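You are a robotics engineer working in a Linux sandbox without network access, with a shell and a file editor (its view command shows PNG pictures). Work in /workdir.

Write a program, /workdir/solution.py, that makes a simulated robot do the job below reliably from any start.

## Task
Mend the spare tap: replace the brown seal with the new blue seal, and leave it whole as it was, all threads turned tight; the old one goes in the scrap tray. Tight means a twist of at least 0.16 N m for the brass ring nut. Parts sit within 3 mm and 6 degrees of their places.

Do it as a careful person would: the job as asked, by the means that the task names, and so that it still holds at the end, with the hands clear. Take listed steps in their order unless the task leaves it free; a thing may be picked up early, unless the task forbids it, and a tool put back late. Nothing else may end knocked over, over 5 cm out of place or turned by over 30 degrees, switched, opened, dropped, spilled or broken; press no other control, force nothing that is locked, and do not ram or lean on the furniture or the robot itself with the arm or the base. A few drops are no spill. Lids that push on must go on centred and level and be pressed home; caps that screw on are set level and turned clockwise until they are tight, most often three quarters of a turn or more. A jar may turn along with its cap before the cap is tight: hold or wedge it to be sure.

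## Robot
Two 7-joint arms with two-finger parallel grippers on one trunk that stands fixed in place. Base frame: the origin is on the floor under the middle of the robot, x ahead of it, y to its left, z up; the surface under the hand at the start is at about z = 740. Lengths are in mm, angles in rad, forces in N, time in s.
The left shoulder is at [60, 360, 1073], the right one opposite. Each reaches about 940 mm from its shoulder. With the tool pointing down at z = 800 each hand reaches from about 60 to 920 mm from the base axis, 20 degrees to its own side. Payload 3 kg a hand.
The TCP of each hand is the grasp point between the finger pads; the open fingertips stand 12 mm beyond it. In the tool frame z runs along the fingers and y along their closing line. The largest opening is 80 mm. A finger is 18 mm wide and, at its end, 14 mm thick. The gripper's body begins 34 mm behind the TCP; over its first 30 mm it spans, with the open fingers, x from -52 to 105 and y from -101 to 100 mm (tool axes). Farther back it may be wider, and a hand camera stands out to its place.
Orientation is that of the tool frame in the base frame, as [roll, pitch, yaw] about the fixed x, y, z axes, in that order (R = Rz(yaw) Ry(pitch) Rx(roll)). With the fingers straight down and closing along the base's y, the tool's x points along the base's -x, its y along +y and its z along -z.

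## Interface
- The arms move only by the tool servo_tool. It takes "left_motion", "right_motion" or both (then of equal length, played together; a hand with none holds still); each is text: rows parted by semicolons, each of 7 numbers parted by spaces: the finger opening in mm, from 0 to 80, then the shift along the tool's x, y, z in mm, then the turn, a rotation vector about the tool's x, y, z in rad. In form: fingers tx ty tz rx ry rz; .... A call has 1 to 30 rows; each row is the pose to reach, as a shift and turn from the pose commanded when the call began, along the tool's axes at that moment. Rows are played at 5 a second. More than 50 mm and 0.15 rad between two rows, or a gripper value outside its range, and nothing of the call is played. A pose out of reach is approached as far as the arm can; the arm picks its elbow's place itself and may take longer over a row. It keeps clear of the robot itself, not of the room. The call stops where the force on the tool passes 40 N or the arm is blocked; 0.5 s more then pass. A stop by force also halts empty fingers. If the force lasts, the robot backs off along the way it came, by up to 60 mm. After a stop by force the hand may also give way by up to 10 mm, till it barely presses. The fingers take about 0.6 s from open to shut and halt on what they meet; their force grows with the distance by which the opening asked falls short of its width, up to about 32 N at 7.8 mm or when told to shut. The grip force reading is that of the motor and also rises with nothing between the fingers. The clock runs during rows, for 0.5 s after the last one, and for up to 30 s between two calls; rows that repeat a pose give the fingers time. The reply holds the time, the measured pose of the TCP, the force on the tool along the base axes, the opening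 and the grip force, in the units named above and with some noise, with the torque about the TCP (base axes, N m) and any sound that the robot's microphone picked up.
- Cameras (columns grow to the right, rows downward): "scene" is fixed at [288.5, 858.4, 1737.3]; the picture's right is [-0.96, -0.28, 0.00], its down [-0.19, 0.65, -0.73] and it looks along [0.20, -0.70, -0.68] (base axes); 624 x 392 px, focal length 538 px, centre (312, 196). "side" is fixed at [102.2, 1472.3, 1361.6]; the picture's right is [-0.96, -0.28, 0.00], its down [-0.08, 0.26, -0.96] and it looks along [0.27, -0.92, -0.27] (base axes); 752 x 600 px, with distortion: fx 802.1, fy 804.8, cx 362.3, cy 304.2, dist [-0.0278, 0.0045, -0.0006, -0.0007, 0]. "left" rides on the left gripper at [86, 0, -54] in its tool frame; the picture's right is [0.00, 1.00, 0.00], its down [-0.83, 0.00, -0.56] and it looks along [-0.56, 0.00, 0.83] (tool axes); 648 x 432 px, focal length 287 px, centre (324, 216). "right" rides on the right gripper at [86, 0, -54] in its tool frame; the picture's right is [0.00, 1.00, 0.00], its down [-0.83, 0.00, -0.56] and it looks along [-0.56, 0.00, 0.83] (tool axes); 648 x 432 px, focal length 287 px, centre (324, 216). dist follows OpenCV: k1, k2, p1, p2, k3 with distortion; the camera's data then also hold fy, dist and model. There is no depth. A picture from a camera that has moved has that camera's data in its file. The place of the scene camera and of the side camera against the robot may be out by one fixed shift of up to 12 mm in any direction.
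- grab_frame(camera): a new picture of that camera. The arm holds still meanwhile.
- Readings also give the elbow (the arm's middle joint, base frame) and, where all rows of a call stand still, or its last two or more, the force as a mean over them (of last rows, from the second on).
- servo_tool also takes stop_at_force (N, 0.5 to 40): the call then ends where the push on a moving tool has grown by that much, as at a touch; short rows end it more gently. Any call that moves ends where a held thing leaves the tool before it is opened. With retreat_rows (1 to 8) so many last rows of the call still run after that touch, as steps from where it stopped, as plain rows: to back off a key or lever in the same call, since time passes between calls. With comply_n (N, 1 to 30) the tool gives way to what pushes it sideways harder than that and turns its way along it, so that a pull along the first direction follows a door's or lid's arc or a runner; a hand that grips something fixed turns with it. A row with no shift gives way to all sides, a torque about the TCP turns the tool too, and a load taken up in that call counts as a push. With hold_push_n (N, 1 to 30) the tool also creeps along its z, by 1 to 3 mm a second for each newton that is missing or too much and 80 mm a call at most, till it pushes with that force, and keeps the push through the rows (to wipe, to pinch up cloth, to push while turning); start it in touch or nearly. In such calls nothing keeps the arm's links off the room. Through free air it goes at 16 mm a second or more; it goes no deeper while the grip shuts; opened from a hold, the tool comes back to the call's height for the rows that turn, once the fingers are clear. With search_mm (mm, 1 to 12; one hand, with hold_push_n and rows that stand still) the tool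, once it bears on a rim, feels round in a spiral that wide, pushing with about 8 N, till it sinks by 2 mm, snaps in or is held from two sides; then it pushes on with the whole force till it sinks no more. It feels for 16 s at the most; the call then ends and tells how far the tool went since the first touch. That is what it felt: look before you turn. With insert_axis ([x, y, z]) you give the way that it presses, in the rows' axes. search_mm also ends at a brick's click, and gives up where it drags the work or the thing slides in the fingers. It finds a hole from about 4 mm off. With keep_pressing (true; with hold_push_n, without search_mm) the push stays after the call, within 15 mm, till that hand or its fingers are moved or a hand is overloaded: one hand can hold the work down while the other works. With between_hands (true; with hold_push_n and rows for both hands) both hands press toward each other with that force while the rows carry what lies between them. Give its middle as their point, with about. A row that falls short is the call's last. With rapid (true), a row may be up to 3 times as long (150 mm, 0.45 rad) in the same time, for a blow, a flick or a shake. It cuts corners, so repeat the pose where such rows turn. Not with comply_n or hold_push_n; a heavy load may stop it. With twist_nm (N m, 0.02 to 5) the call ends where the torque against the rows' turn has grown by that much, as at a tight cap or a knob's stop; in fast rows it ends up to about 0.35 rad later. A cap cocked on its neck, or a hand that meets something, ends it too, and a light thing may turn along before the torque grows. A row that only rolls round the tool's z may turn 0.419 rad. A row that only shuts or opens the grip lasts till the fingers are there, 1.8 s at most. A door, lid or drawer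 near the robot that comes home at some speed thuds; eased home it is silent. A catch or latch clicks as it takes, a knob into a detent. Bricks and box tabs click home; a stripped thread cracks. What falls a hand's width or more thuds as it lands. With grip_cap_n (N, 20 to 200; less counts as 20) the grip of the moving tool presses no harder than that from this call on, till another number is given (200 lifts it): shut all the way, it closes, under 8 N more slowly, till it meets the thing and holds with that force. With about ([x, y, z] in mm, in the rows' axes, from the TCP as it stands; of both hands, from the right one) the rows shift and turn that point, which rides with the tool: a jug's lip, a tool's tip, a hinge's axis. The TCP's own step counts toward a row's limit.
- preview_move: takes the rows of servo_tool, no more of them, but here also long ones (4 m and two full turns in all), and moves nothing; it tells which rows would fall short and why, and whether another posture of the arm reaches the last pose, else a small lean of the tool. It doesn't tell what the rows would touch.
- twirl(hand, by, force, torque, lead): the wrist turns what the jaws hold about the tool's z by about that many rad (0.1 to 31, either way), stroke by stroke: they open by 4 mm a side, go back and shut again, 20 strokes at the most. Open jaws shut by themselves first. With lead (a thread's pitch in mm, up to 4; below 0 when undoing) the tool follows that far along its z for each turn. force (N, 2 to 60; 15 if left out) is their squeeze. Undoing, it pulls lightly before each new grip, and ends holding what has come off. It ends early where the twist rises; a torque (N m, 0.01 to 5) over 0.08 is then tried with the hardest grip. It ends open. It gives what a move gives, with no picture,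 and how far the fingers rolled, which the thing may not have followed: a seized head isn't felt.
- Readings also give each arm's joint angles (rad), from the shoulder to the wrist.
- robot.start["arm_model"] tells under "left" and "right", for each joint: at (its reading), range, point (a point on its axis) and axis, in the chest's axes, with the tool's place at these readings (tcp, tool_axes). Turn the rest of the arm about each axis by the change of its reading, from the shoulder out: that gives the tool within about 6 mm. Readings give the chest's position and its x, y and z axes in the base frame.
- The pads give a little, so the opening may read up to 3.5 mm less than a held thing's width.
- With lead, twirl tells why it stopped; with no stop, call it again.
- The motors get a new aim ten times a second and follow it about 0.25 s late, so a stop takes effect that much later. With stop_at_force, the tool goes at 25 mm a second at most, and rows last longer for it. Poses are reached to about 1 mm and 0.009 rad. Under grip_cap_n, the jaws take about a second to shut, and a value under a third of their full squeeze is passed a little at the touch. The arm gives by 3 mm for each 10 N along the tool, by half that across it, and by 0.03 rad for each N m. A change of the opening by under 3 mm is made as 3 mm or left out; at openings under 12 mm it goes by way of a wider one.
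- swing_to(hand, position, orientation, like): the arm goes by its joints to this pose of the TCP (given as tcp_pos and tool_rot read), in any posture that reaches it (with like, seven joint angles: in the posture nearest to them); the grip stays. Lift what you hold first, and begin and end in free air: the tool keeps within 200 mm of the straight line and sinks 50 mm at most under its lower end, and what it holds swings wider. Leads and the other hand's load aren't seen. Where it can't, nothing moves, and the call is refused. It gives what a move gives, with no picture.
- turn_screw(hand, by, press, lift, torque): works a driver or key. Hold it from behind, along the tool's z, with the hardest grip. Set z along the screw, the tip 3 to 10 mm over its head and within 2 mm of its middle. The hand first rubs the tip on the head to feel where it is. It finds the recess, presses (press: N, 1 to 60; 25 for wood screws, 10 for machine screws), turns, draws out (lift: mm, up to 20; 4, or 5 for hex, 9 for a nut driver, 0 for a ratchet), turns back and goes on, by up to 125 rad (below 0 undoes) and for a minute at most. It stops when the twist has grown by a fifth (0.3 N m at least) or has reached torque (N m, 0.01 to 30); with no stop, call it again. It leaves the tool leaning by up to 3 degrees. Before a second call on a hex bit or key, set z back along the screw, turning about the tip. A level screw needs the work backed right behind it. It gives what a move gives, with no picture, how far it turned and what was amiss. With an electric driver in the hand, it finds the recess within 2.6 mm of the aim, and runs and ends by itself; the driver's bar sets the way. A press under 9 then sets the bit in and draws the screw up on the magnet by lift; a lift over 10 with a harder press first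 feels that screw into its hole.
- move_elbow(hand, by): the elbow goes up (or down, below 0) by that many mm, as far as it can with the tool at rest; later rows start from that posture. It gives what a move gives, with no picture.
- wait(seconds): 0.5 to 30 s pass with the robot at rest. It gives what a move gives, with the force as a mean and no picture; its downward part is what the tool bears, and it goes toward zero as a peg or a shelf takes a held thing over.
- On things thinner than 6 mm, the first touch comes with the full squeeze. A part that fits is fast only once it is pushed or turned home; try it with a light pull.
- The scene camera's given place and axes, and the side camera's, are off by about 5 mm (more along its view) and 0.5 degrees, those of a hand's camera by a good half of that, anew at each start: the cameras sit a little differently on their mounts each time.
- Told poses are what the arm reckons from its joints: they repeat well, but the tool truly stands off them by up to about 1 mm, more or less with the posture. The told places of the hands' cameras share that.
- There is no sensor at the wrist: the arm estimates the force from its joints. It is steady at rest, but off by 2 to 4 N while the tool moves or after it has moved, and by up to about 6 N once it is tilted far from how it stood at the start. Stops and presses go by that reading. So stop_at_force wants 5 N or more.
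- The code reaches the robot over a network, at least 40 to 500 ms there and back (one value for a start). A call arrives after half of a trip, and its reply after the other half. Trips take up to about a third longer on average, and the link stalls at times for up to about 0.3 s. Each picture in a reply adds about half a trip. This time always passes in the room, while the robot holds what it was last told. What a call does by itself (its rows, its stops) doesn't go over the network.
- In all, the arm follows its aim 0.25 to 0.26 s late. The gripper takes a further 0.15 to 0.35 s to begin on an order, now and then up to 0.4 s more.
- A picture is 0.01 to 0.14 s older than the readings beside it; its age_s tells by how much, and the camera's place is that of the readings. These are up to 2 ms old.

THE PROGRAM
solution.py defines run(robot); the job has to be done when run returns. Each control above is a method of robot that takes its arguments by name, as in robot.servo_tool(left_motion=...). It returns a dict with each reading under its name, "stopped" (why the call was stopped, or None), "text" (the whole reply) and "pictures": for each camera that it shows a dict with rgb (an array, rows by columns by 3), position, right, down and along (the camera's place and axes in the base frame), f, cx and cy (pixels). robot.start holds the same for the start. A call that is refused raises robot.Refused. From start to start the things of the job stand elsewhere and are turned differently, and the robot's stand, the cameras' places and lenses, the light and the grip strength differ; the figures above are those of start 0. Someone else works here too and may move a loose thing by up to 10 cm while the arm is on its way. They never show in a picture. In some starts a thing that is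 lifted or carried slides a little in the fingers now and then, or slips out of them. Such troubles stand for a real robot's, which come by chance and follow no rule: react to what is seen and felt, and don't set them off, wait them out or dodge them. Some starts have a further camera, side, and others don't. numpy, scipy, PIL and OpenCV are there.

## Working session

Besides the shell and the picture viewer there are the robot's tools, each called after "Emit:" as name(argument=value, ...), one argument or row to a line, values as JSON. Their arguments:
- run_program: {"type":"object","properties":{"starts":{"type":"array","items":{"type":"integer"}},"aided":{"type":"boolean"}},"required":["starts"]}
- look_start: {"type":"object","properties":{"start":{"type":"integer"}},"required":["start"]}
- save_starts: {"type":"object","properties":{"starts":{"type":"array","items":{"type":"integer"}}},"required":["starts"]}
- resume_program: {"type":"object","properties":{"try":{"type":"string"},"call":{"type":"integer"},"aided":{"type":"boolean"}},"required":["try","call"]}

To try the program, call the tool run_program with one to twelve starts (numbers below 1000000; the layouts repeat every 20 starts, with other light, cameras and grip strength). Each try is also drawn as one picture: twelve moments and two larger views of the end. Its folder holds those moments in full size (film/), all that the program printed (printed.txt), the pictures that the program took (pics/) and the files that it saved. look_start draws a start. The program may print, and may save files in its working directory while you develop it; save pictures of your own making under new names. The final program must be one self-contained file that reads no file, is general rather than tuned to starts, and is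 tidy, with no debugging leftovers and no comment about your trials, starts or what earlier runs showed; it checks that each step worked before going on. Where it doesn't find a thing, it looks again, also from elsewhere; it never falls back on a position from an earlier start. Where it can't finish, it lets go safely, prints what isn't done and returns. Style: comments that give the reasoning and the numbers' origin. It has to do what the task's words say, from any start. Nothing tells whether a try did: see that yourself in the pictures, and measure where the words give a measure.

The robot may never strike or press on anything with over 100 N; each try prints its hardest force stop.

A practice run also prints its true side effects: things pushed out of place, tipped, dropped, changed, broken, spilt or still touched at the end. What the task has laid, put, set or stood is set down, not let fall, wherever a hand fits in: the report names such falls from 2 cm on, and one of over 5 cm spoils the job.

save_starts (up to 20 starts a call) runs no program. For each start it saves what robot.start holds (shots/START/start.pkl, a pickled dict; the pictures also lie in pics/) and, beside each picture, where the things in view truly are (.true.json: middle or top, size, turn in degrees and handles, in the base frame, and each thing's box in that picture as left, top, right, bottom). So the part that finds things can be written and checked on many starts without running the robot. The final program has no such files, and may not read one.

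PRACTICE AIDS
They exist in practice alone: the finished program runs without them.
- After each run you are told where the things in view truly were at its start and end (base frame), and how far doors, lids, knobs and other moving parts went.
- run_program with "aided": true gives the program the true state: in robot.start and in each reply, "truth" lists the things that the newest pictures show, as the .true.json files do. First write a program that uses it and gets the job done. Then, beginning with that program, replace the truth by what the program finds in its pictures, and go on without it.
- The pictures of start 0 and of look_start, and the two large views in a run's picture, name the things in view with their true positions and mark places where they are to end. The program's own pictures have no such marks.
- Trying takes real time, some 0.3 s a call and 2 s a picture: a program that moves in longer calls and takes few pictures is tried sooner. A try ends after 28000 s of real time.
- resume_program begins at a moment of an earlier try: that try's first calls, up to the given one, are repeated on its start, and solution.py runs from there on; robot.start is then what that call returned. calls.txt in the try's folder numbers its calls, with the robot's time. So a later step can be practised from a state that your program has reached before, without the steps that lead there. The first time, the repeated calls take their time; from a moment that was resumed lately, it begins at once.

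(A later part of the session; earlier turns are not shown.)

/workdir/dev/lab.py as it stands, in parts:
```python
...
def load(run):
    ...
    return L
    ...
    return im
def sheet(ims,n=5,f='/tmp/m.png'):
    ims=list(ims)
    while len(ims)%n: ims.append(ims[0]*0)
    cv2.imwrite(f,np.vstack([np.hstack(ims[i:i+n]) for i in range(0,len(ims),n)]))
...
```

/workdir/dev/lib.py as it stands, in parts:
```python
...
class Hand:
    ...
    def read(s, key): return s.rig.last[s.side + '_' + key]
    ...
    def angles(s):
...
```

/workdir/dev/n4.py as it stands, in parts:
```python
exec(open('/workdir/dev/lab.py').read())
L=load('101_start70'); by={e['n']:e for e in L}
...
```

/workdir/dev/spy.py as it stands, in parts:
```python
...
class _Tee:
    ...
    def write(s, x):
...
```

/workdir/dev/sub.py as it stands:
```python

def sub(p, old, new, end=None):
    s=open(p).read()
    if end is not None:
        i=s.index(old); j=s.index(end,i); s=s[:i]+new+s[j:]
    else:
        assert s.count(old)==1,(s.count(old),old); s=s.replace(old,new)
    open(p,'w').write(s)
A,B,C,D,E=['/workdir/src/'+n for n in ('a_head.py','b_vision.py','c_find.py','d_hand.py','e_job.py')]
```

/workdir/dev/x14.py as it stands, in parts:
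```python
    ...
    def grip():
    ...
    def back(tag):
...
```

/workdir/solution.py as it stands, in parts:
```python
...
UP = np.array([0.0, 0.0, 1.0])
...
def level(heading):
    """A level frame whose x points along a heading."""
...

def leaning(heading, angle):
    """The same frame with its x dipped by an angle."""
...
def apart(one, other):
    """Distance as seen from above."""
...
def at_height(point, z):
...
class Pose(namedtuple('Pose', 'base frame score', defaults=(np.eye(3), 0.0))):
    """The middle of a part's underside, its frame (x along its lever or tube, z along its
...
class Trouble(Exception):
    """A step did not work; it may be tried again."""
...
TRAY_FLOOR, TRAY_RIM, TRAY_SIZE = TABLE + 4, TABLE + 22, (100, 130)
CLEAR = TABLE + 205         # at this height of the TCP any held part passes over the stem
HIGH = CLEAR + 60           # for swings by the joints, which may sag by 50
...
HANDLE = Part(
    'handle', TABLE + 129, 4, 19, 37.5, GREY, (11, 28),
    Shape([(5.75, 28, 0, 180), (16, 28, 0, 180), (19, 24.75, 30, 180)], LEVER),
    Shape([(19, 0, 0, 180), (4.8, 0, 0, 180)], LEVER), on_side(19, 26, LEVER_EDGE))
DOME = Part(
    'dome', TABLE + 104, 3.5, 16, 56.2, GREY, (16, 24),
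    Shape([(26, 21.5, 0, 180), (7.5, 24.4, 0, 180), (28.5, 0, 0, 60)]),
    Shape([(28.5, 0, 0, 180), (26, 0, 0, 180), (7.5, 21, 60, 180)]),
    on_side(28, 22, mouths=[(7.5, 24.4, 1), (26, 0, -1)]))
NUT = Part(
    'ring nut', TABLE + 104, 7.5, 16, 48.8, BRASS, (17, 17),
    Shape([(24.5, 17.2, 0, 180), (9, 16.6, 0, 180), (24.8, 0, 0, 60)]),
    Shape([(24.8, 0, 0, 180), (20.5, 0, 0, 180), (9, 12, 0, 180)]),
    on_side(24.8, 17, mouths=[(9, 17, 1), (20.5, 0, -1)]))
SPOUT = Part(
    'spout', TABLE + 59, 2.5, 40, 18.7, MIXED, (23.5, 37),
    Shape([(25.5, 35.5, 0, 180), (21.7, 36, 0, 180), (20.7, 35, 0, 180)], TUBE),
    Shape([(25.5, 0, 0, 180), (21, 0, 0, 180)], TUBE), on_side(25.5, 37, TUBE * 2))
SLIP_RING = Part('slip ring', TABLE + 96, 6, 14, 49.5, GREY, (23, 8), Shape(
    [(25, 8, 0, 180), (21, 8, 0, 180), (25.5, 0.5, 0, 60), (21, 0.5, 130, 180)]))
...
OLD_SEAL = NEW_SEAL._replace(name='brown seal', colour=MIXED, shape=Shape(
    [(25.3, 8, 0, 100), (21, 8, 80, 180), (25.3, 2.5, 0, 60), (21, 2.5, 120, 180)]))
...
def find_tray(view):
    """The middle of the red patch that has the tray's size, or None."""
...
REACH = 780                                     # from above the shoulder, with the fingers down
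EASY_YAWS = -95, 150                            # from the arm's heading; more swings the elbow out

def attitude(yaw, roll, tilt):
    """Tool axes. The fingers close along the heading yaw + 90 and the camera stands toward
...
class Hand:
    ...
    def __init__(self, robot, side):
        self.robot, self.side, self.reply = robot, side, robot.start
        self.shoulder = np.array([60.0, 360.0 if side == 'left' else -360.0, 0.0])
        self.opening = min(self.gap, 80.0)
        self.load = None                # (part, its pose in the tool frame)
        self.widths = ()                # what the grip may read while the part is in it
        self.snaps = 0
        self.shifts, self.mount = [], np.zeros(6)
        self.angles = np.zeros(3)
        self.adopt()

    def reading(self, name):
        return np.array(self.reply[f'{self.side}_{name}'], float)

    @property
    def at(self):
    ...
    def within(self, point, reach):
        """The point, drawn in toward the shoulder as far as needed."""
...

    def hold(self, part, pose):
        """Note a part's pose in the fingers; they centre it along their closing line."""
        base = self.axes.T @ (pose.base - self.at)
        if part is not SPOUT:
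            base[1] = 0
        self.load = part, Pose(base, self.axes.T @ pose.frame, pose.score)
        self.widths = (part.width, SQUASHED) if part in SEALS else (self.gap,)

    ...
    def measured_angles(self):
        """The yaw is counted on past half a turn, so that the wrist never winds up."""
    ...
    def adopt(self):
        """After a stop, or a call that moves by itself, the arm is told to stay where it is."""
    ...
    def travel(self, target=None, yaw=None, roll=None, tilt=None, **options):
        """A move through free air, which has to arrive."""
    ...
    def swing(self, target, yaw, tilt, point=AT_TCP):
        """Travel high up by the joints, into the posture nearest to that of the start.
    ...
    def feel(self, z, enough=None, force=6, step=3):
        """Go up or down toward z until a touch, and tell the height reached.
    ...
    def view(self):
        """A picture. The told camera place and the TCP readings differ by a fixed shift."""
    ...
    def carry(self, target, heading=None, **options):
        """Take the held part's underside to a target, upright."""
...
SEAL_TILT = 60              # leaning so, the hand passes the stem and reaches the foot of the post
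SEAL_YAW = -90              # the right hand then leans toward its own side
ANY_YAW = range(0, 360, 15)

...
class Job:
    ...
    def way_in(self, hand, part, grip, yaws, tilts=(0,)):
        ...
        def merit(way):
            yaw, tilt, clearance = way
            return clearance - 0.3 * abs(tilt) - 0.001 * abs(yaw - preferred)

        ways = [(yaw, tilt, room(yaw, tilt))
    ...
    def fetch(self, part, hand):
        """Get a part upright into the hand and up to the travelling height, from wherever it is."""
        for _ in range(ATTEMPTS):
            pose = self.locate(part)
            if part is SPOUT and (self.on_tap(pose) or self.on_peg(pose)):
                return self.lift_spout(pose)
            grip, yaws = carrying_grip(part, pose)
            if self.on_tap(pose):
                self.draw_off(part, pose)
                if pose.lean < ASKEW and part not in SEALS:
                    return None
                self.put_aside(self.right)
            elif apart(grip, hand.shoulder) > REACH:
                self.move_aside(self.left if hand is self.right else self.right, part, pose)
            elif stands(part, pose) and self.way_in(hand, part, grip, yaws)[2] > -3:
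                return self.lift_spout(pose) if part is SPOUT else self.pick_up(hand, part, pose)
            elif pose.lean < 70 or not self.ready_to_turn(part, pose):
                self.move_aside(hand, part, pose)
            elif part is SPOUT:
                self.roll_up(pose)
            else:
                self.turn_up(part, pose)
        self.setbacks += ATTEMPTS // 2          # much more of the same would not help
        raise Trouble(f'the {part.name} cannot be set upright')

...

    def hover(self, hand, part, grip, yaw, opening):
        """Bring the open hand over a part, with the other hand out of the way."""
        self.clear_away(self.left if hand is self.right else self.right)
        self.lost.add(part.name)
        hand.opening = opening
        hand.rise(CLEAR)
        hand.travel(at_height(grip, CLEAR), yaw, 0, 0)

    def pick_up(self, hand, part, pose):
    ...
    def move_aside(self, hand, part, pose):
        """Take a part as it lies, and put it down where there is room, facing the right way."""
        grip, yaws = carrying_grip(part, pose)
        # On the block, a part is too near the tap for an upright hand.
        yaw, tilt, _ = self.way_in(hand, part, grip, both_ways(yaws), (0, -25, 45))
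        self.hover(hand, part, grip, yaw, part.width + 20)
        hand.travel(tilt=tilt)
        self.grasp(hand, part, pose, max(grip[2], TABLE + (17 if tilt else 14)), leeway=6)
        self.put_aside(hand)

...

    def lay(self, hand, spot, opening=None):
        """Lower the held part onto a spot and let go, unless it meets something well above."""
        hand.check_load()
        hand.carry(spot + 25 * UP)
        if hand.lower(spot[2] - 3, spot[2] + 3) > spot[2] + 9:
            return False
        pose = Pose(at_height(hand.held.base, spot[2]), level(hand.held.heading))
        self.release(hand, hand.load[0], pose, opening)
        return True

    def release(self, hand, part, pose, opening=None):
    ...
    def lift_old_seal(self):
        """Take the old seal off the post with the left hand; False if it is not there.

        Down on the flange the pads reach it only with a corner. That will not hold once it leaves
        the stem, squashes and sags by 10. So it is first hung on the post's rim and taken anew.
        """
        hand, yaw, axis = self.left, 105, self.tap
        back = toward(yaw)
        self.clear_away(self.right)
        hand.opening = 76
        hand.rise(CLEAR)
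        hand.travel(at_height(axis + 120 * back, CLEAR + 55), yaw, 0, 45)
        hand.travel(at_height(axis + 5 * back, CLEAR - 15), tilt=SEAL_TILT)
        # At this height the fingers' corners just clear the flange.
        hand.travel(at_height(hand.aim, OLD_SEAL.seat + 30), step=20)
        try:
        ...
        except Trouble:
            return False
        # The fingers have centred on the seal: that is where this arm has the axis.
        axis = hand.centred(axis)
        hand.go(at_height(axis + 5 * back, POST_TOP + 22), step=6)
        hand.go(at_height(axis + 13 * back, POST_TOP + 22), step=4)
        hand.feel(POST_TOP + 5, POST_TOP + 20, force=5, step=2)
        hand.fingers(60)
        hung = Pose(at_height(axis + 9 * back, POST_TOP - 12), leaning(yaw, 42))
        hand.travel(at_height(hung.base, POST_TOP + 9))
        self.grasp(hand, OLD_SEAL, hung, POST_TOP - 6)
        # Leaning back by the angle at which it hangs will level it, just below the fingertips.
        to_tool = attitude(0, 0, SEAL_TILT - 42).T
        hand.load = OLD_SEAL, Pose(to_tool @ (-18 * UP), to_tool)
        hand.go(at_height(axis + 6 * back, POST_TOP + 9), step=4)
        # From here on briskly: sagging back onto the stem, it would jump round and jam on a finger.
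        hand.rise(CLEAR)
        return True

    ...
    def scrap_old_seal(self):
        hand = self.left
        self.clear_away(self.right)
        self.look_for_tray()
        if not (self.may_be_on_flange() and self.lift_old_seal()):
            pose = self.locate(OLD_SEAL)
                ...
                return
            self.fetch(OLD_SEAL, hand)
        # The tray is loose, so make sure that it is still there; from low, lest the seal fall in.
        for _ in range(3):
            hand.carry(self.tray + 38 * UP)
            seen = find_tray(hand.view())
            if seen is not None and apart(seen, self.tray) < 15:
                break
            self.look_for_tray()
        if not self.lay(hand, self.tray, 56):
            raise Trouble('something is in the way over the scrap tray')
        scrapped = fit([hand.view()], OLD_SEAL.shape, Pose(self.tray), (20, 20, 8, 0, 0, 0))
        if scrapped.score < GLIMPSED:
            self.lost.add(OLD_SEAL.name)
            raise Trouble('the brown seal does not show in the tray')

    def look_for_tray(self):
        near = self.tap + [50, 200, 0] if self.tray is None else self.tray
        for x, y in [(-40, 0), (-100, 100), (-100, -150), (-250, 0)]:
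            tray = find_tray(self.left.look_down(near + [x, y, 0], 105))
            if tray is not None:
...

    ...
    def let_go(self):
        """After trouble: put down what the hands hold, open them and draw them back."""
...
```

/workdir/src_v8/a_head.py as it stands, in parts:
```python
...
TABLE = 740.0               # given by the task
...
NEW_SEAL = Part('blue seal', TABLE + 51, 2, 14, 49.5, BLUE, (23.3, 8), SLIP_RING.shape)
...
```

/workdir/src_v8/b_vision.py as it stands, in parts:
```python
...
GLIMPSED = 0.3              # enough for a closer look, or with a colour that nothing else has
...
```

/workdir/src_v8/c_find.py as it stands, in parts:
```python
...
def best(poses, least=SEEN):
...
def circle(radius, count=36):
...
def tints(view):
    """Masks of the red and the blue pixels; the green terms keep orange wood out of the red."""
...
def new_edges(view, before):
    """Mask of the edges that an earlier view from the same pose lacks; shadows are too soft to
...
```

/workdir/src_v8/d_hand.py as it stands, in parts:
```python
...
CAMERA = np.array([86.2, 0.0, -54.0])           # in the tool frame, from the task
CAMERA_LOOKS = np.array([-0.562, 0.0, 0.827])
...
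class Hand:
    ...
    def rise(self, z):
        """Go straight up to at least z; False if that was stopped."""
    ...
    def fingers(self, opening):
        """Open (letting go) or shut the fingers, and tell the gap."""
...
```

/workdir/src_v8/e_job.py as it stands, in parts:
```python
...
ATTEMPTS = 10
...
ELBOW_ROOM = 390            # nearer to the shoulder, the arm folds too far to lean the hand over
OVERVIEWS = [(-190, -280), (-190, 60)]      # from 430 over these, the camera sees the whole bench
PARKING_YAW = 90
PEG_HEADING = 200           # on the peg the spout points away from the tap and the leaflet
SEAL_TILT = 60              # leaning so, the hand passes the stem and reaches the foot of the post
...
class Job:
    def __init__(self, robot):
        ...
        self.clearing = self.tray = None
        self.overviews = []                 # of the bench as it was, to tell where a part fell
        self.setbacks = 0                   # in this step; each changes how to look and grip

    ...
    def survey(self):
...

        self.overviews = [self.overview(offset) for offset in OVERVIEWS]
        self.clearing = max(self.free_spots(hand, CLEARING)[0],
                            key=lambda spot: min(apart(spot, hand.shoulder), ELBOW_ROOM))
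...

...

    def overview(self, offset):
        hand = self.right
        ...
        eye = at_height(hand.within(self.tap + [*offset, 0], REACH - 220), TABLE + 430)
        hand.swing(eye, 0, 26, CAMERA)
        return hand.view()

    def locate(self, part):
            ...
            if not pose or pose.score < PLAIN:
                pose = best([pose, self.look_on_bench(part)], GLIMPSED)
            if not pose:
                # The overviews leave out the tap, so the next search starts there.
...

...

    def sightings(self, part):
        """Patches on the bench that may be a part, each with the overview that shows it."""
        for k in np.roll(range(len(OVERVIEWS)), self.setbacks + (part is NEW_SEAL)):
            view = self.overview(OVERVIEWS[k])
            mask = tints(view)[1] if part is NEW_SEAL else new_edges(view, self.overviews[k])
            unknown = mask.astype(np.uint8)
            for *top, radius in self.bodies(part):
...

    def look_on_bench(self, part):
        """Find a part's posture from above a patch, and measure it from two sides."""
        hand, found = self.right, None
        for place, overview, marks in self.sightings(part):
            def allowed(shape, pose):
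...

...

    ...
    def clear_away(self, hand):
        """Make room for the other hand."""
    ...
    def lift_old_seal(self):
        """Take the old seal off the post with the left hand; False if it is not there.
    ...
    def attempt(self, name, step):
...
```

```bash
cd /workdir && python - <<'EOF'
exec(open('dev/sub.py').read())
sub(D, '''EASY_YAWS = -95, 150 ''', '''WRIST = 207                                     # behind the TCP, from the arm's model
STRETCHED = 0.6                                 # rad; the arm is longest with the elbow at 0.47
EASY_YAWS = -95, 150 ''')
sub(D, '''    def hold(self, part, pose):''', '''    def overreach(self, point, yaw, tilt):
        """How far a pose is beyond the arm; fingers that point outward bring the wrist nearer."""
        return max(apart(point - WRIST * attitude(yaw, 0, tilt)[:, 2], self.shoulder) - REACH, 0)

    def hold(self, part, pose):''')
sub(D, '''            self.adopt()
            raise Trouble(f'the {self.side} hand cannot reach its goal')
''', '''            self.adopt()
            if self.reading('joint angles')[3] < STRETCHED:
                # From here the elbow may fold the wrong way, and no row would bring it back.
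                self.swing(at_height(self.within(self.aim, REACH - 150), HIGH), self.angles[0], 0)
            raise Trouble(f'the {self.side} hand cannot reach its goal')
''')
sub(E, '''            return clearance - 0.3 * abs(tilt) - 0.001 * abs(yaw - preferred)
''', '''            return (clearance - hand.overreach(grip, yaw, tilt)
                    - 0.3 * abs(tilt) - 0.001 * abs(yaw - preferred))
''')
sub(E, '''                self.move_aside(self.left if hand is self.right else self.right, part, pose)
''', '''                self.move_aside(self.left if grip[1] > 0 else self.right, part, pose)
''')
sub(E, '''    def hover(self, hand, part, grip, yaw, opening):''', '''    def hover(self, hand, part, grip, yaw, opening, tilt=0):''')
sub(E, '''        hand.travel(at_height(grip, CLEAR), yaw, 0, 0)
''', '''        hand.travel(at_height(grip, CLEAR), yaw, 0, tilt)
''')
sub(E, '''        # On the block, a part is too near the tap for an upright hand.
''', '''        # On the block a part is too near the tap for an upright hand, and beyond it too far.
''')
sub(E, '''        self.hover(hand, part, grip, yaw, part.width + 20)
        hand.travel(tilt=tilt)
''', '''        self.hover(hand, part, grip, yaw, part.width + 20, tilt)
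''')
sub(E, '''    def lay(self, hand, spot, opening=None):''', '''    def lay(self, hand, spot):''')
sub(E, '''        self.release(hand, hand.load[0], pose, opening)
''', '''        self.release(hand, hand.load[0], pose)
''')
sub(E, '''SEAL_YAW = -90              # the right hand then leans toward its own side
''', '''SEAL_YAW = -90              # the right hand then leans toward its own side,
SCRAP_YAW = 105             # and the left one toward its own
HANGING = 42                # the lean of a seal that hangs on the post's rim
''')
sub(E, '''        hand, yaw, axis = self.left, 105, self.tap
''', '''        hand, yaw, axis = self.left, SCRAP_YAW, self.tap
''')
sub(E, '''leaning(yaw, 42))''', '''leaning(yaw, HANGING))''')
sub(E, '''        # Leaning back by the angle at which it hangs will level it, just below the fingertips.
        to_tool = attitude(0, 0, SEAL_TILT - 42).T
        hand.load = OLD_SEAL, Pose(to_tool @ (-18 * UP), to_tool)
''', '')
sub(E, '''            self.fetch(OLD_SEAL, hand)
        # The tray is loose, so make sure that it is still there; from low, lest the seal fall in.
        for _ in range(3):
            hand.carry(self.tray + 38 * UP)
            seen = find_tray(hand.view())
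            if seen is not None and apart(seen, self.tray) < 15:
                break
            self.look_for_tray()
        if not self.lay(hand, self.tray, 56):
            raise Trouble('something is in the way over the scrap tray')
''', '''            self.fetch(OLD_SEAL, hand)
            hand.travel(at_height(self.tray - [150, 0, 0], CLEAR))      # to get past the tap
        # The tray is loose, so make sure that it is still there; from low, lest the seal fall in.
        for _ in range(3):
            # The least of these tilts levels a seal that was taken hanging; a far tray takes more.
            tilt = min((SEAL_TILT - HANGING, 25, 35, 45),
                       key=partial(hand.overreach, self.tray, SCRAP_YAW))
            hand.travel(at_height(self.tray, TRAY_FLOOR + 56), SCRAP_YAW, 0, tilt)
            seen = find_tray(hand.view())
            if seen is not None and apart(seen, self.tray) < 15:
                break
            self.look_for_tray()
        else:
            raise Trouble('the scrap tray is not where it was seen')
        # The fingertips are 15 below the TCP, and the seal reaches up to 15 farther.
        if hand.feel(TRAY_FLOOR + 16, TRAY_FLOOR + 22) > TRAY_FLOOR + 31:
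            raise Trouble('something is in the way over the scrap tray')
        self.release(hand, OLD_SEAL, Pose(self.tray), 56)
''')
sub(E, '''near + [x, y, 0], 105))''', '''near + [x, y, 0], SCRAP_YAW))''')
EOF
cat > dev/x_reach.py <<'EOF'

def run(robot):
    np.set_printoptions(precision=2, suppress=True, linewidth=200)
    print(robot.start['left_joint angles'], robot.start['left_tcp_pos'], robot.start['left_elbow'], robot.start['text'][:600])
    now = list(robot.start['left_joint angles'])
    job = Job(robot); hand = job.left; hand.opening = 0
    hand.reply = dict(robot.start)
    robot.start['left_joint angles'] = [0.168,-0.26,0.134,2.361,0.04,1.04,0.278]
    job.tap = np.array([735., -200, 0]); job.peg = Pose(np.array([815., -380, 740]), level(-90))
    for part, xy in ((HANDLE,(586,-520)),(DOME,(586,-444)),(NUT,(585,-369)),(SLIP_RING,(587,-294)),(SPOUT,(815,-380)),(OLD_SEAL,(735,-200))):
        job.where[part.name] = Pose(np.array([*xy, 740.]), level(-90)); job.home[part.name] = Pose(at_height(job.tap, part.seat), level(-90))
    hand.hold(OLD_SEAL, Pose(hand.at - 14 * UP))
    def say(t): print(t, hand.at, hand.measured_angles(), hand.reading('joint angles'), hand.reading('elbow'), hand.gap, hand.reply.get('stopped'))
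    for k in range(3):
        try: job.let_go(); say('let go'); break
        except Trouble as t: say(str(t))
EOF
cat src/*.py dev/x_reach.py > solution.py; awk 'length>100' src/*.py
```

```text
(no output)
```

Emit:
resume_program(
  try="104_start128",
  call=208,
  aided=true,
)

```text
start 128: the program ran to its end; ended at 500 s after 12 calls; force stops 0; side effects: none; picture: runs/107_start128/film.png
truly, at the start (base frame, mm): foot gasket middle [735.0, -200.0, 777.0], turned -90.0 degrees; foot flange middle [735.0, -200.0, 785.0], turned -90.0 degrees; blue seal middle [600.0, 11.0, 756.0], turned -119.0 degrees; swivel spout middle [671.0, -155.0, 839.0], turned 145.0 degrees; slip ring middle [735.0, -199.0, 840.0], turned -90.0 degrees; dome cover middle [735.0, -200.0, 856.0], turned -90.0 degrees; chrome handle middle [735.0, -237.0, 887.0], turned -90.0 degrees; brown seal middle [735.0, -200.0, 795.0], turned -90.0 degrees; scrap top [805.0, 10.0, 744.0], turned -90.0 degrees; ring rest middle [634.0, 73.0, 746.0], turned -119.0 degrees
truly, at the end (base frame, mm): foot gasket middle [735.0, -200.0, 777.0], turned -90.0 degrees; foot flange middle [735.0, -200.0, 785.0], turned -90.0 degrees; blue seal middle [600.0, 11.0, 756.0], turned -119.0 degrees; swivel spout middle [741.0, -407.0, 791.0], turned -160.0 degrees; slip ring middle [587.0, -294.0, 744.0], turned -138.0 degrees; valve cartridge middle [735.0, -200.0, 853.0], turned -90.0 degrees; brass ring nut middle [585.0, -369.0, 748.0], turned -105.0 degrees; dome cover middle [586.0, -444.0, 752.0], turned -145.0 degrees; chrome handle middle [586.0, -557.0, 758.0], turned -90.0 degrees; brown seal middle [478.0, -138.0, 744.0], turned -165.0 degrees; scrap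 top [805.0, 10.0, 744.0], turned -90.0 degrees; ring rest middle [634.0, 73.0, 746.0], turned -119.0 degrees; scrap tray middle [805.0, 10.0, 751.0], turned -90.0 degrees
[0.489, 1.391, 0.023, 0.105, 0.012, 1.674, 0.958] [748.6, -15.6, 950.3] [346.9, 206.0, 1047.8] time: 477.2
left_tcp_pos: [748.6, -15.6, 950.3]
left_tool_rot: [3.14, -0.045, -2.676]
left_force: [-1.7, 0.5, -0.1]
left_torque: [0.07, -0.28, -0.06]
left_finger_gap: 22.4
left_finger_force: 39.0
left_joint angles: [0.489, 1.391, 0.023, 0.105, 0.012, 1.674, 0.958]
left_elbow: [346.9, 206.0, 1047.8]
left hand out of reach, approached as far as the arm can: row 1 (row 1: joint 4 at its end (1 is at the shoulder); short by 28.0 mm and 0.052 rad)
right_tcp_pos: [605.2, -479.4, 980.3]
right_tool_rot: [3.138, 0.0, -2.616]
right_force: [0.2, -0.5, -0.9]
right_torque: [0.2, 0.07, 0.17]
right_finger_ga
the left hand cannot reach its goal [ 611.8   56.  1005. ] [26.22  0.02 -0.11] [ 0.74  0.32 -0.26  1.83  0.09  1.    0.9 ] [ 202.9  257.9 1349.2] 22.4 None
the brown seal slipped out of the fingers [ 489.2 -142.4  767.4] [-19.65  -0.08  22.12] [0.79 0.96 0.03 1.34 0.16 1.19 0.39] [ 273.   140.1 1185.9] 0.0 None
let go [ 488.9 -141.9  945. ] [-19.54  -0.08  22.12] [0.78 0.69 0.05 1.34 0.15 1.46 0.43] [ 246.1  171.  1264.1] 75.8 None
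```

```bash
cd /workdir && cat dev/spy.py; tail -3 runs/099_start112/solution.py | cut -c1-900
```

```text
# ======================= development wrapper (not part of the program) =======================
import sys as _sys, pickle as _pickle, inspect as _inspect, traceback as _tb, re as _re
np.set_printoptions(precision=1, suppress=True, linewidth=200)
_run, _Job = run, Job
_S = dict(n=0, truth={}, log=[], job=None, t=0, states={})
_NAMES = {'handle': 'chrome handle', 'dome': 'dome cover', 'ring nut': 'ring nut', 'slip ring': 'slip ring', 'spout': 'swivel spout', 'brown seal': 'brown seal', 'blue seal': 'blue seal'}
def _true(name):
    t = [v for k, v in _S['truth'].items() if _NAMES[name] in k]
    if not t: return None
    t = t[0]; c = np.array(t['centre'], float)
    b = c - {'handle': 37.2, 'spout': 78.2}.get(name, 0) * toward(t['yaw']) - UP * {'handle': 18.3, 'spout': 41, 'dome': 12, 'ring nut': 8.5}.get(name, 4)
    if name == 'spout': b = c - leaning(t['yaw'], t['tilt']) @ [78, 0, 41.5]
    return b, t['tilt'], t['yaw']
def _stack():
    f = _sys._getframe(2); out = []
    while f:
        n = f.f_code.co_name
        if n not in ('call', 'play', 'go', 'run', 'attempt', '<listcomp>', '<genexpr>', '<module>', 'f', '_resume') and f.f_code.co_filename == _stack.__code__.co_filename: out.append(n)
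        f = f.f_back
    return '/'.join(out[::-1])
class _Spy:
    def __init__(s, robot, trace): s.r, s.trace, s.start, s.Refused = robot, trace, robot.start, robot.Refused
    def __getattr__(s, tool):
        def f(**kw):
            where = _stack(); job = _S['job']; drop = False
            if tool == 'servo_tool' and DROPS:
                side = 'left' if 'left_motion' in kw else 'right'; h = getattr(job, side)
                rng = _S.setdefault('rng', np.random.default_rng(int(sum(s.start['right_tcp_pos']) * 10 + np.asarray(s.start['pictures']['right']['rgb']).sum() % 1000 if 'pictures' in s.start and s.start['pictures'] else 0)))
                if h.load and where.endswith(('rise', 'travel')) and _S.get('drops', {}).get(h.load[0].name, 0) < 2 and 'put_aside' not in where and 'turn_up' not in where and rng.random() < DROPS * (2 if where.endswith('rise') else 1):
                    rows = kw[side + '_motion'].split('; '); rows = rows[:rng.integers(len(rows)) + 1]; last = rows[-1].split(' ', 1)[1]
                    kw = {side + '_motion': '; '.join(rows + ['%.1f %s' % (min(max(h.gap + 6, 56 if h.load[0] in SEALS else 0), 80), last)] * 4)}; drop = True
                    _S.setdefault('drops', {})[h.load[0].name] = _S.get('drops', {}).get(h.load[0].name, 0) + 1
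            r = getattr(s.r, tool)(**kw); _S['n'] += 1
            if drop: r = dict(r, stopped='the held thing left the tool'); print('  DROP @%d' % _S['n'], h.load[0].name, '/'.join(where.split('/')[-3:]), np.round(np.array(r[side + '_tcp_pos']) - job.tap))
            t = r.get('truth') or []
            if isinstance(t, dict): t = t.get('things', t)
            now = {x['name']: x for x in t}
            if tool == 'grab_frame':
                _S['truth'].update(now); h = getattr(job, kw['camera'], None)
                _S['log'].append(dict(n=_S['n'], tag=where, cam=kw['camera'], truth=now, at=h and h.at, axes=h and h.axes, gap=h and h.gap, mount=h and h.mount, shift=h.shift if h and h.shifts else None, tap=job.tap, load=h and h.load and (h.load[0].name, tuple(h.held))))
                print(_S['n'], where, 'PIC', kw['camera'], file=s.trace)
            elif 'left_tcp_pos' in r:
                side = kw.get('hand') or ('left' if 'left_motion' in kw else 'right'); _S['t'] = r['time']; _S.setdefault('q', []).append((_S['n'], side, r[side + '_joint angles'], r[side + '_elbow'], r[side + '_tcp_pos'], r[side + '_tool_rot']))
                ex = [x for x in r['text'].split('\n') if x and not x.startswith(('left', 'right', 'chest', 'time', 'stopped', 'stops so', 'hardest press'))]
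                opts = {k: v for k, v in kw.items() if not k.endswith('motion') and k != 'hand'}
                a = Rotation.from_matrix(Rotation.from_euler('xyz', r[side + '_tool_rot']).as_matrix() @ FINGERS_DOWN).as_euler('ZXY', degrees=True)
                print(_S['n'], where, side[0], 't%.0f' % r['time'], np.array(r[side + '_tcp_pos']) - (job.tap if job.tap is not None else 0), a, 'F', np.array(r[side + '_force']), 'Tz', r[side + '_torque'][2], 'gap', r[side + '_finger_gap'], 'E%d,%d,%d' % tuple(r[side + '_elbow']), opts or '', _re.sub(r'stopped in row (\d+) \(\w+ hand\): ', r'r\1 ', r['stopped'] or '')[:70], ex or '', file=s.trace)
            s.trace.flush()
            return r
        return f
class Job(_Job):
    def __init__(s, robot):
        _S['job'] = s; _Job.__init__(s, robot)
    def attempt(s, name, step):
        _S['states'][_S['n']] = (name, _dump(s))
        print('##', _S['n'], name, file=_S['trace'])
        return _Job.attempt(s, name, step)
def _dump(s):
    hands = {h.side: dict(aim=h.aim.tolist(), angles=h.angles.tolist(), opening=float(h.opening), shift=h.shift.tolist() if h.shifts else None, mount=h.mount.tolist()) for h in (s.left, s.right)}
    P = lambda p: p and (p.base.tolist(), p.frame.tolist(), float(p.score))
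    return dict(hands=hands, tap=None if s.tap is None else s.tap.tolist(), peg=P(s.peg), home={k: P(v) for k, v in s.home.items()}, where={k: P(v) for k, v in s.where.items()}, lost=sorted(s.lost), spots=[x.tolist() for x in s.spots], clearing=None if s.clearing is None else s.clearing.tolist(), tray=None if s.tray is None else s.tray.tolist())
def _load(s, d):
    P = lambda p: p and Pose(np.array(p[0]), np.array(p[1]), p[2])
    s.tap = np.array(d['tap']); s.peg = P(d['peg']); s.home = {k: P(v) for k, v in d['home'].items()}; s.where = {k: P(v) for k, v in d['where'].items()}; s.lost = set(d['lost']); s.spots = [np.array(x) for x in d['spots']]
    s.clearing = np.array(d.get('clearing') or at_height(s.tap + [*CLEARING[0], 0], TABLE)); s.tray = d.get('tray') and np.array(d['tray'])
    for h in (s.left, s.right):
        e = d['hands'][h.side]; h.aim, h.angles, h.opening, h.mount = np.array(e['aim']), np.array(e['angles']), e['opening'], np.array(e['mount']); h.shifts = [np.array(e['shift'])] * 5 if e['shift'] else []
    import base64
    for data, j in d.get('overviews', []):
        s.overviews.append(View(dict(j, rgb=cv2.imdecode(np.frombuffer(base64.b64decode(data), np.uint8), 1)[:, :, ::-1]), s.right.shift, s.right.mount))
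    for h in (s.left, s.right):
        h.robot.start = dict(h.robot.start); h.robot.start[h.side + '_joint angles'] = d['joints'][h.side]
        if 'lostnow' in d:
            h.angles[0] = 72; h.adopt(); h.opening = min(h.gap, 80); s.lost.add(d['lostnow'])
_check = Hand.check_load
def _cl(h):
    before = h.held; n = _S['n']; _check(h); t = _true(h.load[0].name); A = level(h.angles[0]); p = h.held
    print('     load', h.load[0].name, 'moved', A.T @ (p.base - before.base), 'axis', np.degrees(A.T @ p.axis)[:2], 'head %.1f score %.2f base z %.1f' % (p.heading, p.score, p.base[2]), ('ERR %s true tilt %s yaw %s' % (A.T @ (p.base - t[0]), t[1], t[2])) if t and n != _S['n'] else '', file=_S['trace'])
_cl.__name__ = 'check_load'; Hand.check_load = _cl
_loc = _Job.locate
def _lo(job, part):
    was = part.name in job.lost; p = _loc(job, part)
    if was:
        t = [v for k, v in _S['truth'].items() if _NAMES[part.name] in k]; t = t[0] if t else dict(centre=[0, 0, 0], tilt=-1, yaw=0)
        c = p.at(*{'handle': [37.2, 0, 18.3], 'spout': [78, 0, 41.5]}.get(part.name, [0, 0, part.face[1] / 2]))
        print('  @%d %s at %s err %s lean %.0f/%d head %.0f/%d score %.2f' % (_S['n'], part.name, np.round(p.base - job.tap), c - t['centre'], p.lean, t['tilt'], p.heading, t['yaw'], p.score))
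    return p
_lo.__name__ = 'locate'; _Job.locate = _lo
class _Tee:
    def __init__(s, *f): s.f = f
    def write(s, x):
        for f in s.f: f.write(x)
    def flush(s): pass
RESUME = None
DROPS = 0
def run(robot):
    out = _sys.stdout; _S['trace'] = tr = open('trace.txt', 'w'); _sys.stdout = _Tee(out, tr)
    try:
        spy = _Spy(robot, tr)
        if RESUME is None: _run(spy)
        else: _resume(spy)
    except Exception: _tb.print_exc(file=_sys.stdout)
    finally:
        print('t=%.0f calls=%d' % (_S['t'], _S['n'])); _sys.stdout = out; tr.close(); _pickle.dump(_S['log'], open('log.pkl', 'wb')); _pickle.dump(_S.get('q'), open('q.pkl', 'wb')); _pickle.dump(_S['states'], open('states.pkl', 'wb'))
def _resume(spy):
    n, name, state, last = RESUME; _S['n'] = n
    job = Job(spy); _load(job, state)
    if 'experiment' in globals(): return experiment(job, spy)
    steps = job.steps(); names = [s[0] for s in steps]
    for s in steps[names.index(name):names.index(last) + 1 if last else None]:
        if not job.attempt(*s): print('FAILED', s[0]); break
    for s in steps[names.index(name):names.index(last) + 1 if last else None]:
        if not job.attempt(*s): print('FAILED', s[0]); break
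DROPS = 0.05
```

```bash
cd /workdir && cat > dev/x_far.py <<'EOF'


def experiment(job, spy):
    steps = job.steps()
    for s in steps[:6]:
        if not job.attempt(*s): return print('FAILED', s[0])
    hand = job.left
    def misplace():
        job.clear_away(job.right); job.look_for_tray()
        if not job.lift_old_seal(): raise Trouble('not lifted')
        far = job.tap[1] < -150 and job.tap[0] > 700
        spot = job.tray + ([25, 105, 0] if job.tap[0] > 700 else [-150, 20, 0])
        hand.travel(at_height(spot, CLEAR), SCRAP_YAW, 0, 30)
        hand.travel(at_height(spot, TABLE + 30))
        job.where[OLD_SEAL.name] = hand.held
        hand.fingers(60); hand.rise(CLEAR); print('laid at', spot - job.tap, apart(spot, hand.shoulder))
    job.attempt('misplace', misplace)
    print(job.attempt(*steps[6]))
    job.attempt('let go', job.let_go)
EOF
python dev/mk.py dev/x_far.py
```

```text
(no output)
```

Emit:
run_program(
  starts=[128,130,122],
  aided=true,
)

```text
start 128: the program ran to its end; ended at 1223 s after 485 calls; force stops 2, the hardest at 40 N; side effects: none; picture: runs/108_start128/film.png
truly, at the start (base frame, mm): foot gasket middle [735.0, -200.0, 777.0], turned -90.0 degrees; foot flange middle [735.0, -200.0, 785.0], turned -90.0 degrees; blue seal middle [600.0, 11.0, 756.0], turned -119.0 degrees; swivel spout middle [671.0, -155.0, 839.0], turned 145.0 degrees; slip ring middle [735.0, -199.0, 840.0], turned -90.0 degrees; dome cover middle [735.0, -200.0, 856.0], turned -90.0 degrees; chrome handle middle [735.0, -237.0, 887.0], turned -90.0 degrees; brown seal middle [735.0, -200.0, 795.0], turned -90.0 degrees; scrap top [805.0, 10.0, 744.0], turned -90.0 degrees; ring rest middle [634.0, 73.0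, 746.0], turned -119.0 degrees
truly, at the end (base frame, mm): foot gasket middle [735.0, -200.0, 777.0], turned -90.0 degrees; foot flange middle [735.0, -200.0, 785.0], turned -90.0 degrees; blue seal middle [600.0, 11.0, 756.0], turned -119.0 degrees; swivel spout middle [740.0, -405.0, 791.0], turned -161.0 degrees; slip ring middle [585.0, -294.0, 744.0], turned -136.0 degrees; valve cartridge middle [735.0, -200.0, 853.0], turned -90.0 degrees; brass ring nut middle [585.0, -370.0, 748.0], turned -105.0 degrees; dome cover middle [586.0, -445.0, 752.0], turned -100.0 degrees; chrome handle middle [585.0, -557.0, 758.0], turned -91.0 degrees; brown seal middle [833.0, 113.0, 744.0], turned -87.0 degrees; scrap top [805.0, 10.0, 744.0], turned -90.0 degrees; clear housing middle [615.0, 380.0, 804.0], turned -90.0 degrees; clear housing middle [715.0, 380.0, 804.0], turned -90.0 degrees; blue knob middle [625.0, 290.0, 753.0], turned -90.0 degrees
Trying to take off the dome: the dome slipped out of the fingers.
  @66 dome at [-136. -245.  740.] err [0.5 0.1 0. ] lean 0/0 head -0/-145 score 0.78
laid at [ 97.4 314.3 744. ] 811.0655250659562
Trying to put the brown seal in the scrap tray: the brown seal is not to be seen.
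Trying to put the brown seal in the scrap tray: the brown seal is not to be seen.
  @263 brown seal at [ -0.  -0. 788.] err [ -97.8 -313.1   48.4] lean 3/0 head -0/-87 score 0.46
Trying to put the brown seal in the scrap tray: the fingers closed to 40, which is not the brown seal.
Trying to put the brown seal in the scrap tray: the brown seal is not to be seen.
Trying to put the brown seal in the scrap tray: the brown seal is not to be seen.
Trying to put the brown seal in the scrap tray: the brown seal is not to be seen.
Trying to put the brown seal in the scrap tray: the brown seal is not to be seen.
Trying to put the brown seal in the scrap tray: the brown seal is not to be seen.
  @449 brown seal at [ -0.  -0. 789.] err [ -97.9 -313.2   48.6] lean 2/0 head -0/-87 score 0.42
Trying to put the brown seal in the scrap tray: the fingers closed to 40, which is not the brown seal.
Trying to put the brown seal in the scrap tray: the brown seal is not to be seen.
False
t=1223 calls=485

start 130: the program ran to its end; ended at 1132 s after 452 calls; force stops 2, the hardest at 40 N; side effects: none; picture: runs/108_start130/film.png
truly, at the start (base frame, mm): foot gasket middle [735.0, -50.0, 777.0], turned -90.0 degrees; foot flange middle [735.0, -50.0, 785.0], turned -90.0 degrees; blue seal middle [536.0, 96.0, 756.0], turned -87.0 degrees; swivel spout middle [671.0, -5.0, 839.0], turned 145.0 degrees; slip ring middle [735.0, -49.0, 840.0], turned -90.0 degrees; dome cover middle [735.0, -50.0, 856.0], turned -90.0 degrees; chrome handle middle [735.0, -87.0, 887.0], turned -90.0 degrees; brown seal middle [735.0, -50.0, 795.0], turned -90.0 degrees; scrap top [805.0, 160.0, 744.0], turned -90.0 degrees; ring rest middle [531.0, 166.0, 746.0],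 turned -87.0 degrees; swan neck spout middle [725.0, 430.0, 810.0], turned -90.0 degrees; blue knob middle [625.0, 440.0, 753.0], turned -90.0 degrees; clear housing middle [615.0, 530.0, 804.0], turned -90.0 degrees; scrap tray middle [805.0, 160.0, 751.0], turned -90.0 degrees; clear housing middle [715.0, 530.0, 804.0], turned -90.0 degrees
truly, at the end (base frame, mm): foot gasket middle [734.0, -50.0, 777.0], turned -89.0 degrees; foot flange middle [734.0, -50.0, 785.0], turned -90.0 degrees; blue seal middle [536.0, 96.0, 756.0], turned -87.0 degrees; swivel spout middle [741.0, -257.0, 791.0], turned -160.0 degrees; slip ring middle [577.0, -145.0, 744.0], turned -137.0 degrees; valve cartridge middle [735.0, -49.0, 853.0], turned -90.0 degrees; brass ring nut middle [585.0, -220.0, 748.0], turned -105.0 degrees; dome cover middle [585.0, -295.0, 752.0], turned -145.0 degrees; chrome handle middle [585.0, -407.0, 758.0], turned -91.0 degrees; brown seal middle [828.0, 263.0, 744.0], turned -89.0 degrees; scrap top [805.0, 160.0, 744.0], turned -90.0 degrees; clear housing middle [615.0, 530.0, 804.0], turned -90.0 degrees; blue knob middle [625.0, 440.0, 753.0], turned -90.0 degrees; clear housing middle [715.0, 530.0, 804.0], turned -90.0 degrees; swan neck spout middle [725.0, 430.0, 810.0], turned -90.0 degrees
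laid at [ 93.1 310.9 744. ] 774.5151138634739
Trying to put the brown seal in the scrap tray: the brown seal is not to be seen.
Trying to put the brown seal in the scrap tray: the brown seal is not to be seen.
Trying to put the brown seal in the scrap tray: the brown seal is not to be seen.
Trying to put the brown seal in the scrap tray: the brown seal is not to be seen.
Trying to put the brown seal in the scrap tray: the brown seal is not to be seen.
Trying to put the brown seal in the scrap tray: the brown seal is not to be seen.
Trying to put the brown seal in the scrap tray: the brown seal is not to be seen.
Trying to put the brown seal in the scrap tray: the brown seal is not to be seen.
Trying to put the brown seal in the scrap tray: the brown seal is not to be seen.
Trying to put the brown seal in the scrap tray: the brown seal is not to be seen.
False
t=1132 calls=452

start 122: the program ran to its end; ended at 489 s after 244 calls; force stops 0; side effects: none; picture: runs/108_start122/film.png
truly, at the start (base frame, mm): foot gasket middle [685.0, -200.0, 777.0], turned -90.0 degrees; foot flange middle [685.0, -200.0, 785.0], turned -90.0 degrees; blue seal middle [602.0, -139.0, 756.0], turned -109.0 degrees; swivel spout middle [621.0, -155.0, 839.0], turned 145.0 degrees; slip ring middle [685.0, -200.0, 840.0], turned -90.0 degrees; dome cover middle [685.0, -200.0, 856.0], turned -90.0 degrees; chrome handle middle [685.0, -237.0, 887.0], turned -90.0 degrees; brown seal middle [685.0, -200.0, 795.0], turned -90.0 degrees; scrap top [755.0, 10.0, 744.0], turned -90.0 degrees; ring rest middle [625.0, -73.0, 746.0], turned -109.0 degrees; blue knob middle [575.0, 290.0, 753.0], turned -90.0 degrees; clear housing middle [565.0, 380.0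, 804.0], turned -90.0 degrees
truly, at the end (base frame, mm): foot gasket middle [685.0, -200.0, 777.0], turned -90.0 degrees; foot flange middle [685.0, -200.0, 785.0], turned -90.0 degrees; blue seal middle [604.0, -141.0, 756.0], turned -109.0 degrees; swivel spout middle [690.0, -406.0, 791.0], turned -161.0 degrees; slip ring middle [541.0, -294.0, 744.0], turned -140.0 degrees; valve cartridge middle [685.0, -200.0, 853.0], turned -90.0 degrees; brass ring nut middle [536.0, -371.0, 748.0], turned -105.0 degrees; dome cover middle [536.0, -445.0, 752.0], turned -145.0 degrees; chrome handle middle [536.0, -556.0, 758.0], turned -90.0 degrees; brown seal middle [758.0, 6.0, 748.0], turned 49.0 degrees; scrap top [755.0, 10.0, 744.0], turned -90.0 degrees; scrap tray middle [755.0, 10.0, 751.0], turned -90.0 degrees; ring rest middle [627.0, -74.0, 746.0], turned -109.0 degrees; leaflet middle [926.0, -228.0, 873.0], turned -89.0 degrees; swan neck spout middle [675.0, 279.0, 810.0], turned -90.0 degrees; blue knob middle [575.0, 290.0, 753.0], turned -90.0 degrees
laid at [-80.4 234.  744. ] 636.0795326658584
  @176 brown seal at [-81. 234. 740.] err [ 1.3 -0.8  0. ] lean 0/0 head 0/-86 score 0.60
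Trying to put the brown seal in the scrap tray: the fingers met something on their way to the brown seal.
  @199 brown seal at [-82. 234. 740.] err [ 1.1 -0.7  0. ] lean 0/0 head 0/-86 score 0.63
Trying to put the brown seal in the scrap tray: the fingers met something on their way to the brown seal.
  @228 brown seal at [-81. 233. 740.] err [ 1.4 -1.1  0. ] lean 0/0 head 0/-86 score 0.65
True
t=489 calls=244
```

```bash
cd /workdir && cat > dev/cover.py <<'EOF'
exec(open('/workdir/dev/lab.py').read())
m=np.ones((432,648),np.uint8)
left=np.array([[160,300],[215,300],[220,345],[208,380],[160,400],[130,432],[10,432],[130,355]])
cv2.fillPoly(m,[left,np.c_[660-left[:,0],left[:,1]]],0); m=cv2.erode(m,np.ones((25,25)),borderValue=0)
def seen(tap,off,yaw,P):
    sh=np.array([60.,-360,0]); p=np.array([tap[0]+off[0],tap[1]+off[1],0.]); w=p-sh; p=p-w*max(0,1-560/np.linalg.norm(w)); eye=at_height(p,TABLE+430)
    A=attitude(yaw,0,26); fr=np.array([A@[0,1,0],A@[-.827,0,-.562],A@CAMERA_LOOKS])
    l=(P-eye)@fr.T; px=(np.array([324,216])+287*l[...,:2]/l[...,2:]).round().astype(int)
    ok=(px>=0).all(-1)&(px[...,0]<648)&(px[...,1]<432)
    return ok&(m[np.clip(px[...,1],0,431),np.clip(px[...,0],0,647)]>0)
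rows=[]
for tap in ((735,-200),(735,-50),(685,0)):
    xs=np.arange(150,-400,-3.); ys=np.arange(500,-560,-3.)
    X,Y=np.meshgrid(xs,ys,indexing='ij'); P=np.stack([X+tap[0],Y+tap[1],0*X+TABLE],-1); row=[]
    a=seen(tap,OVERVIEWS[0],0,P)|seen(tap,OVERVIEWS[1],0,P)
    for yaw in (25,40,55):
        b=seen(tap,OVERVIEWS[0],yaw,P)|seen(tap,OVERVIEWS[1],yaw,P)
        im=np.zeros((*a.shape,3),np.uint8); im[b]=(0,160,0); im[a]=(200,200,200)
        for x,y in ((0,0),(70,210),(80,-180),(97,314)): cv2.circle(im,(int((500-y)/3),int((150-x)/3)),6,(0,0,255),1)
        cv2.putText(im,'%s %d'%(tap,yaw),(100,170),0,0.45,(255,0,0),1); row.append(np.pad(im,((3,3),(3,3),(0,0)),constant_values=90))
    rows.append(np.hstack(row))
cv2.imwrite('/tmp/m.png',np.vstack(rows))
EOF
python dev/cover.py
```

```text
(no output)
```

View /tmp/m.png

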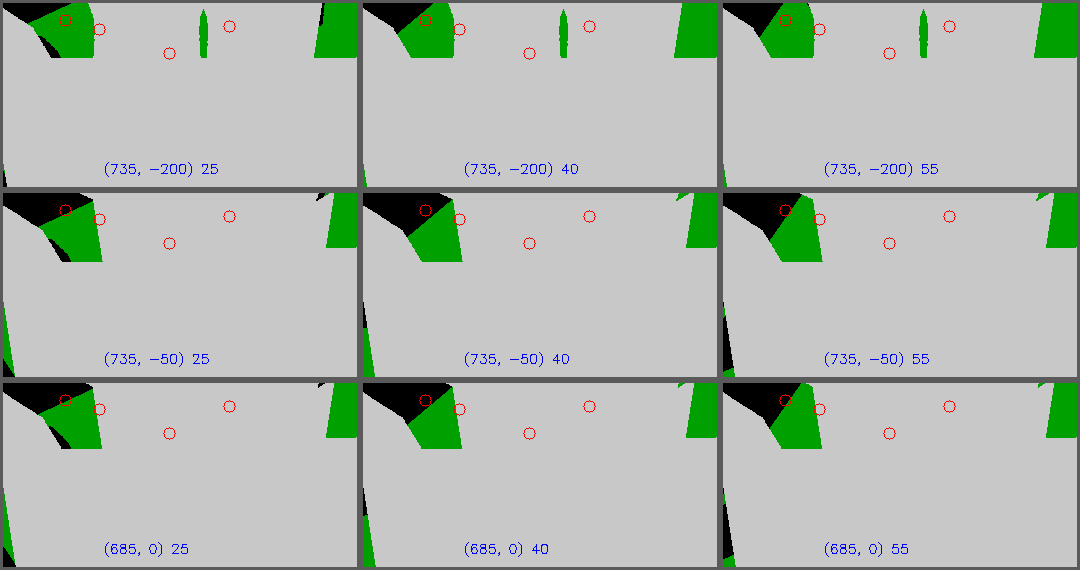

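```bash
cd /workdir && python - <<'EOF'
exec(open('dev/sub.py').read())
sub(E, '''OVERVIEWS = [(-190, -280), (-190, 60)]      # from 430 over these, the camera sees the whole bench
''', '''OVERVIEWS = [(-190, -280), (-190, 60)]      # from 430 over these, the camera sees the whole bench
AHEAD, ASIDE = (0, 26), (40, 18)            # yaw and tilt there; the second sees past the fingers
''')
sub(E, '''        self.overviews = []                 # of''', '''        self.overviews = {}                 # of''')
sub(E, '''        self.overviews = [self.overview(offset) for offset in OVERVIEWS]
''', '''        self.overviews = {(offset, gaze): self.overview(offset, gaze)
                          for offset in OVERVIEWS for gaze in (AHEAD, ASIDE)}
''')
sub(E, '''    def overview(self, offset):''', '''    def overview(self, offset, gaze):''')
sub(E, '''        hand.swing(eye, 0, 26, CAMERA)''', '''        hand.swing(eye, *gaze, CAMERA)''')
sub(E, '''                pose = best([pose, self.look_on_bench(part)], GLIMPSED)
''', '''                pose = best([pose, self.look_on_bench(part, AHEAD)], GLIMPSED)
            pose = pose or self.look_on_bench(part, ASIDE)
''')
sub(E, '''    def sightings(self, part):''', '''    def sightings(self, part, gaze):''')
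sub(E, '''        for k in np.roll(range(len(OVERVIEWS)), self.setbacks + (part is NEW_SEAL)):
            view = self.overview(OVERVIEWS[k])
            mask = tints(view)[1] if part is NEW_SEAL else new_edges(view, self.overviews[k])
''', '''        for offset in OVERVIEWS[::-1 if (self.setbacks + (part is NEW_SEAL)) % 2 else 1]:
            view, before = self.overview(offset, gaze), self.overviews[offset, gaze]
            mask = tints(view)[1] if part is NEW_SEAL else new_edges(view, before)
''')
sub(E, '''    def look_on_bench(self, part):''', '''    def look_on_bench(self, part, gaze):''')
sub(E, '''in self.sightings(part):''', '''in self.sightings(part, gaze):''')
s=open('dev/x_far.py').read()
s=s.replace("    print(job.attempt(*steps[6]))","    global ATTEMPTS; ATTEMPTS = 4\n    print(job.attempt(*steps[6]))")
open('dev/x_far.py','w').write(s)
EOF
awk 'length>100' src/*.py; python dev/mk.py dev/x_far.py
```

```text
(no output)
```

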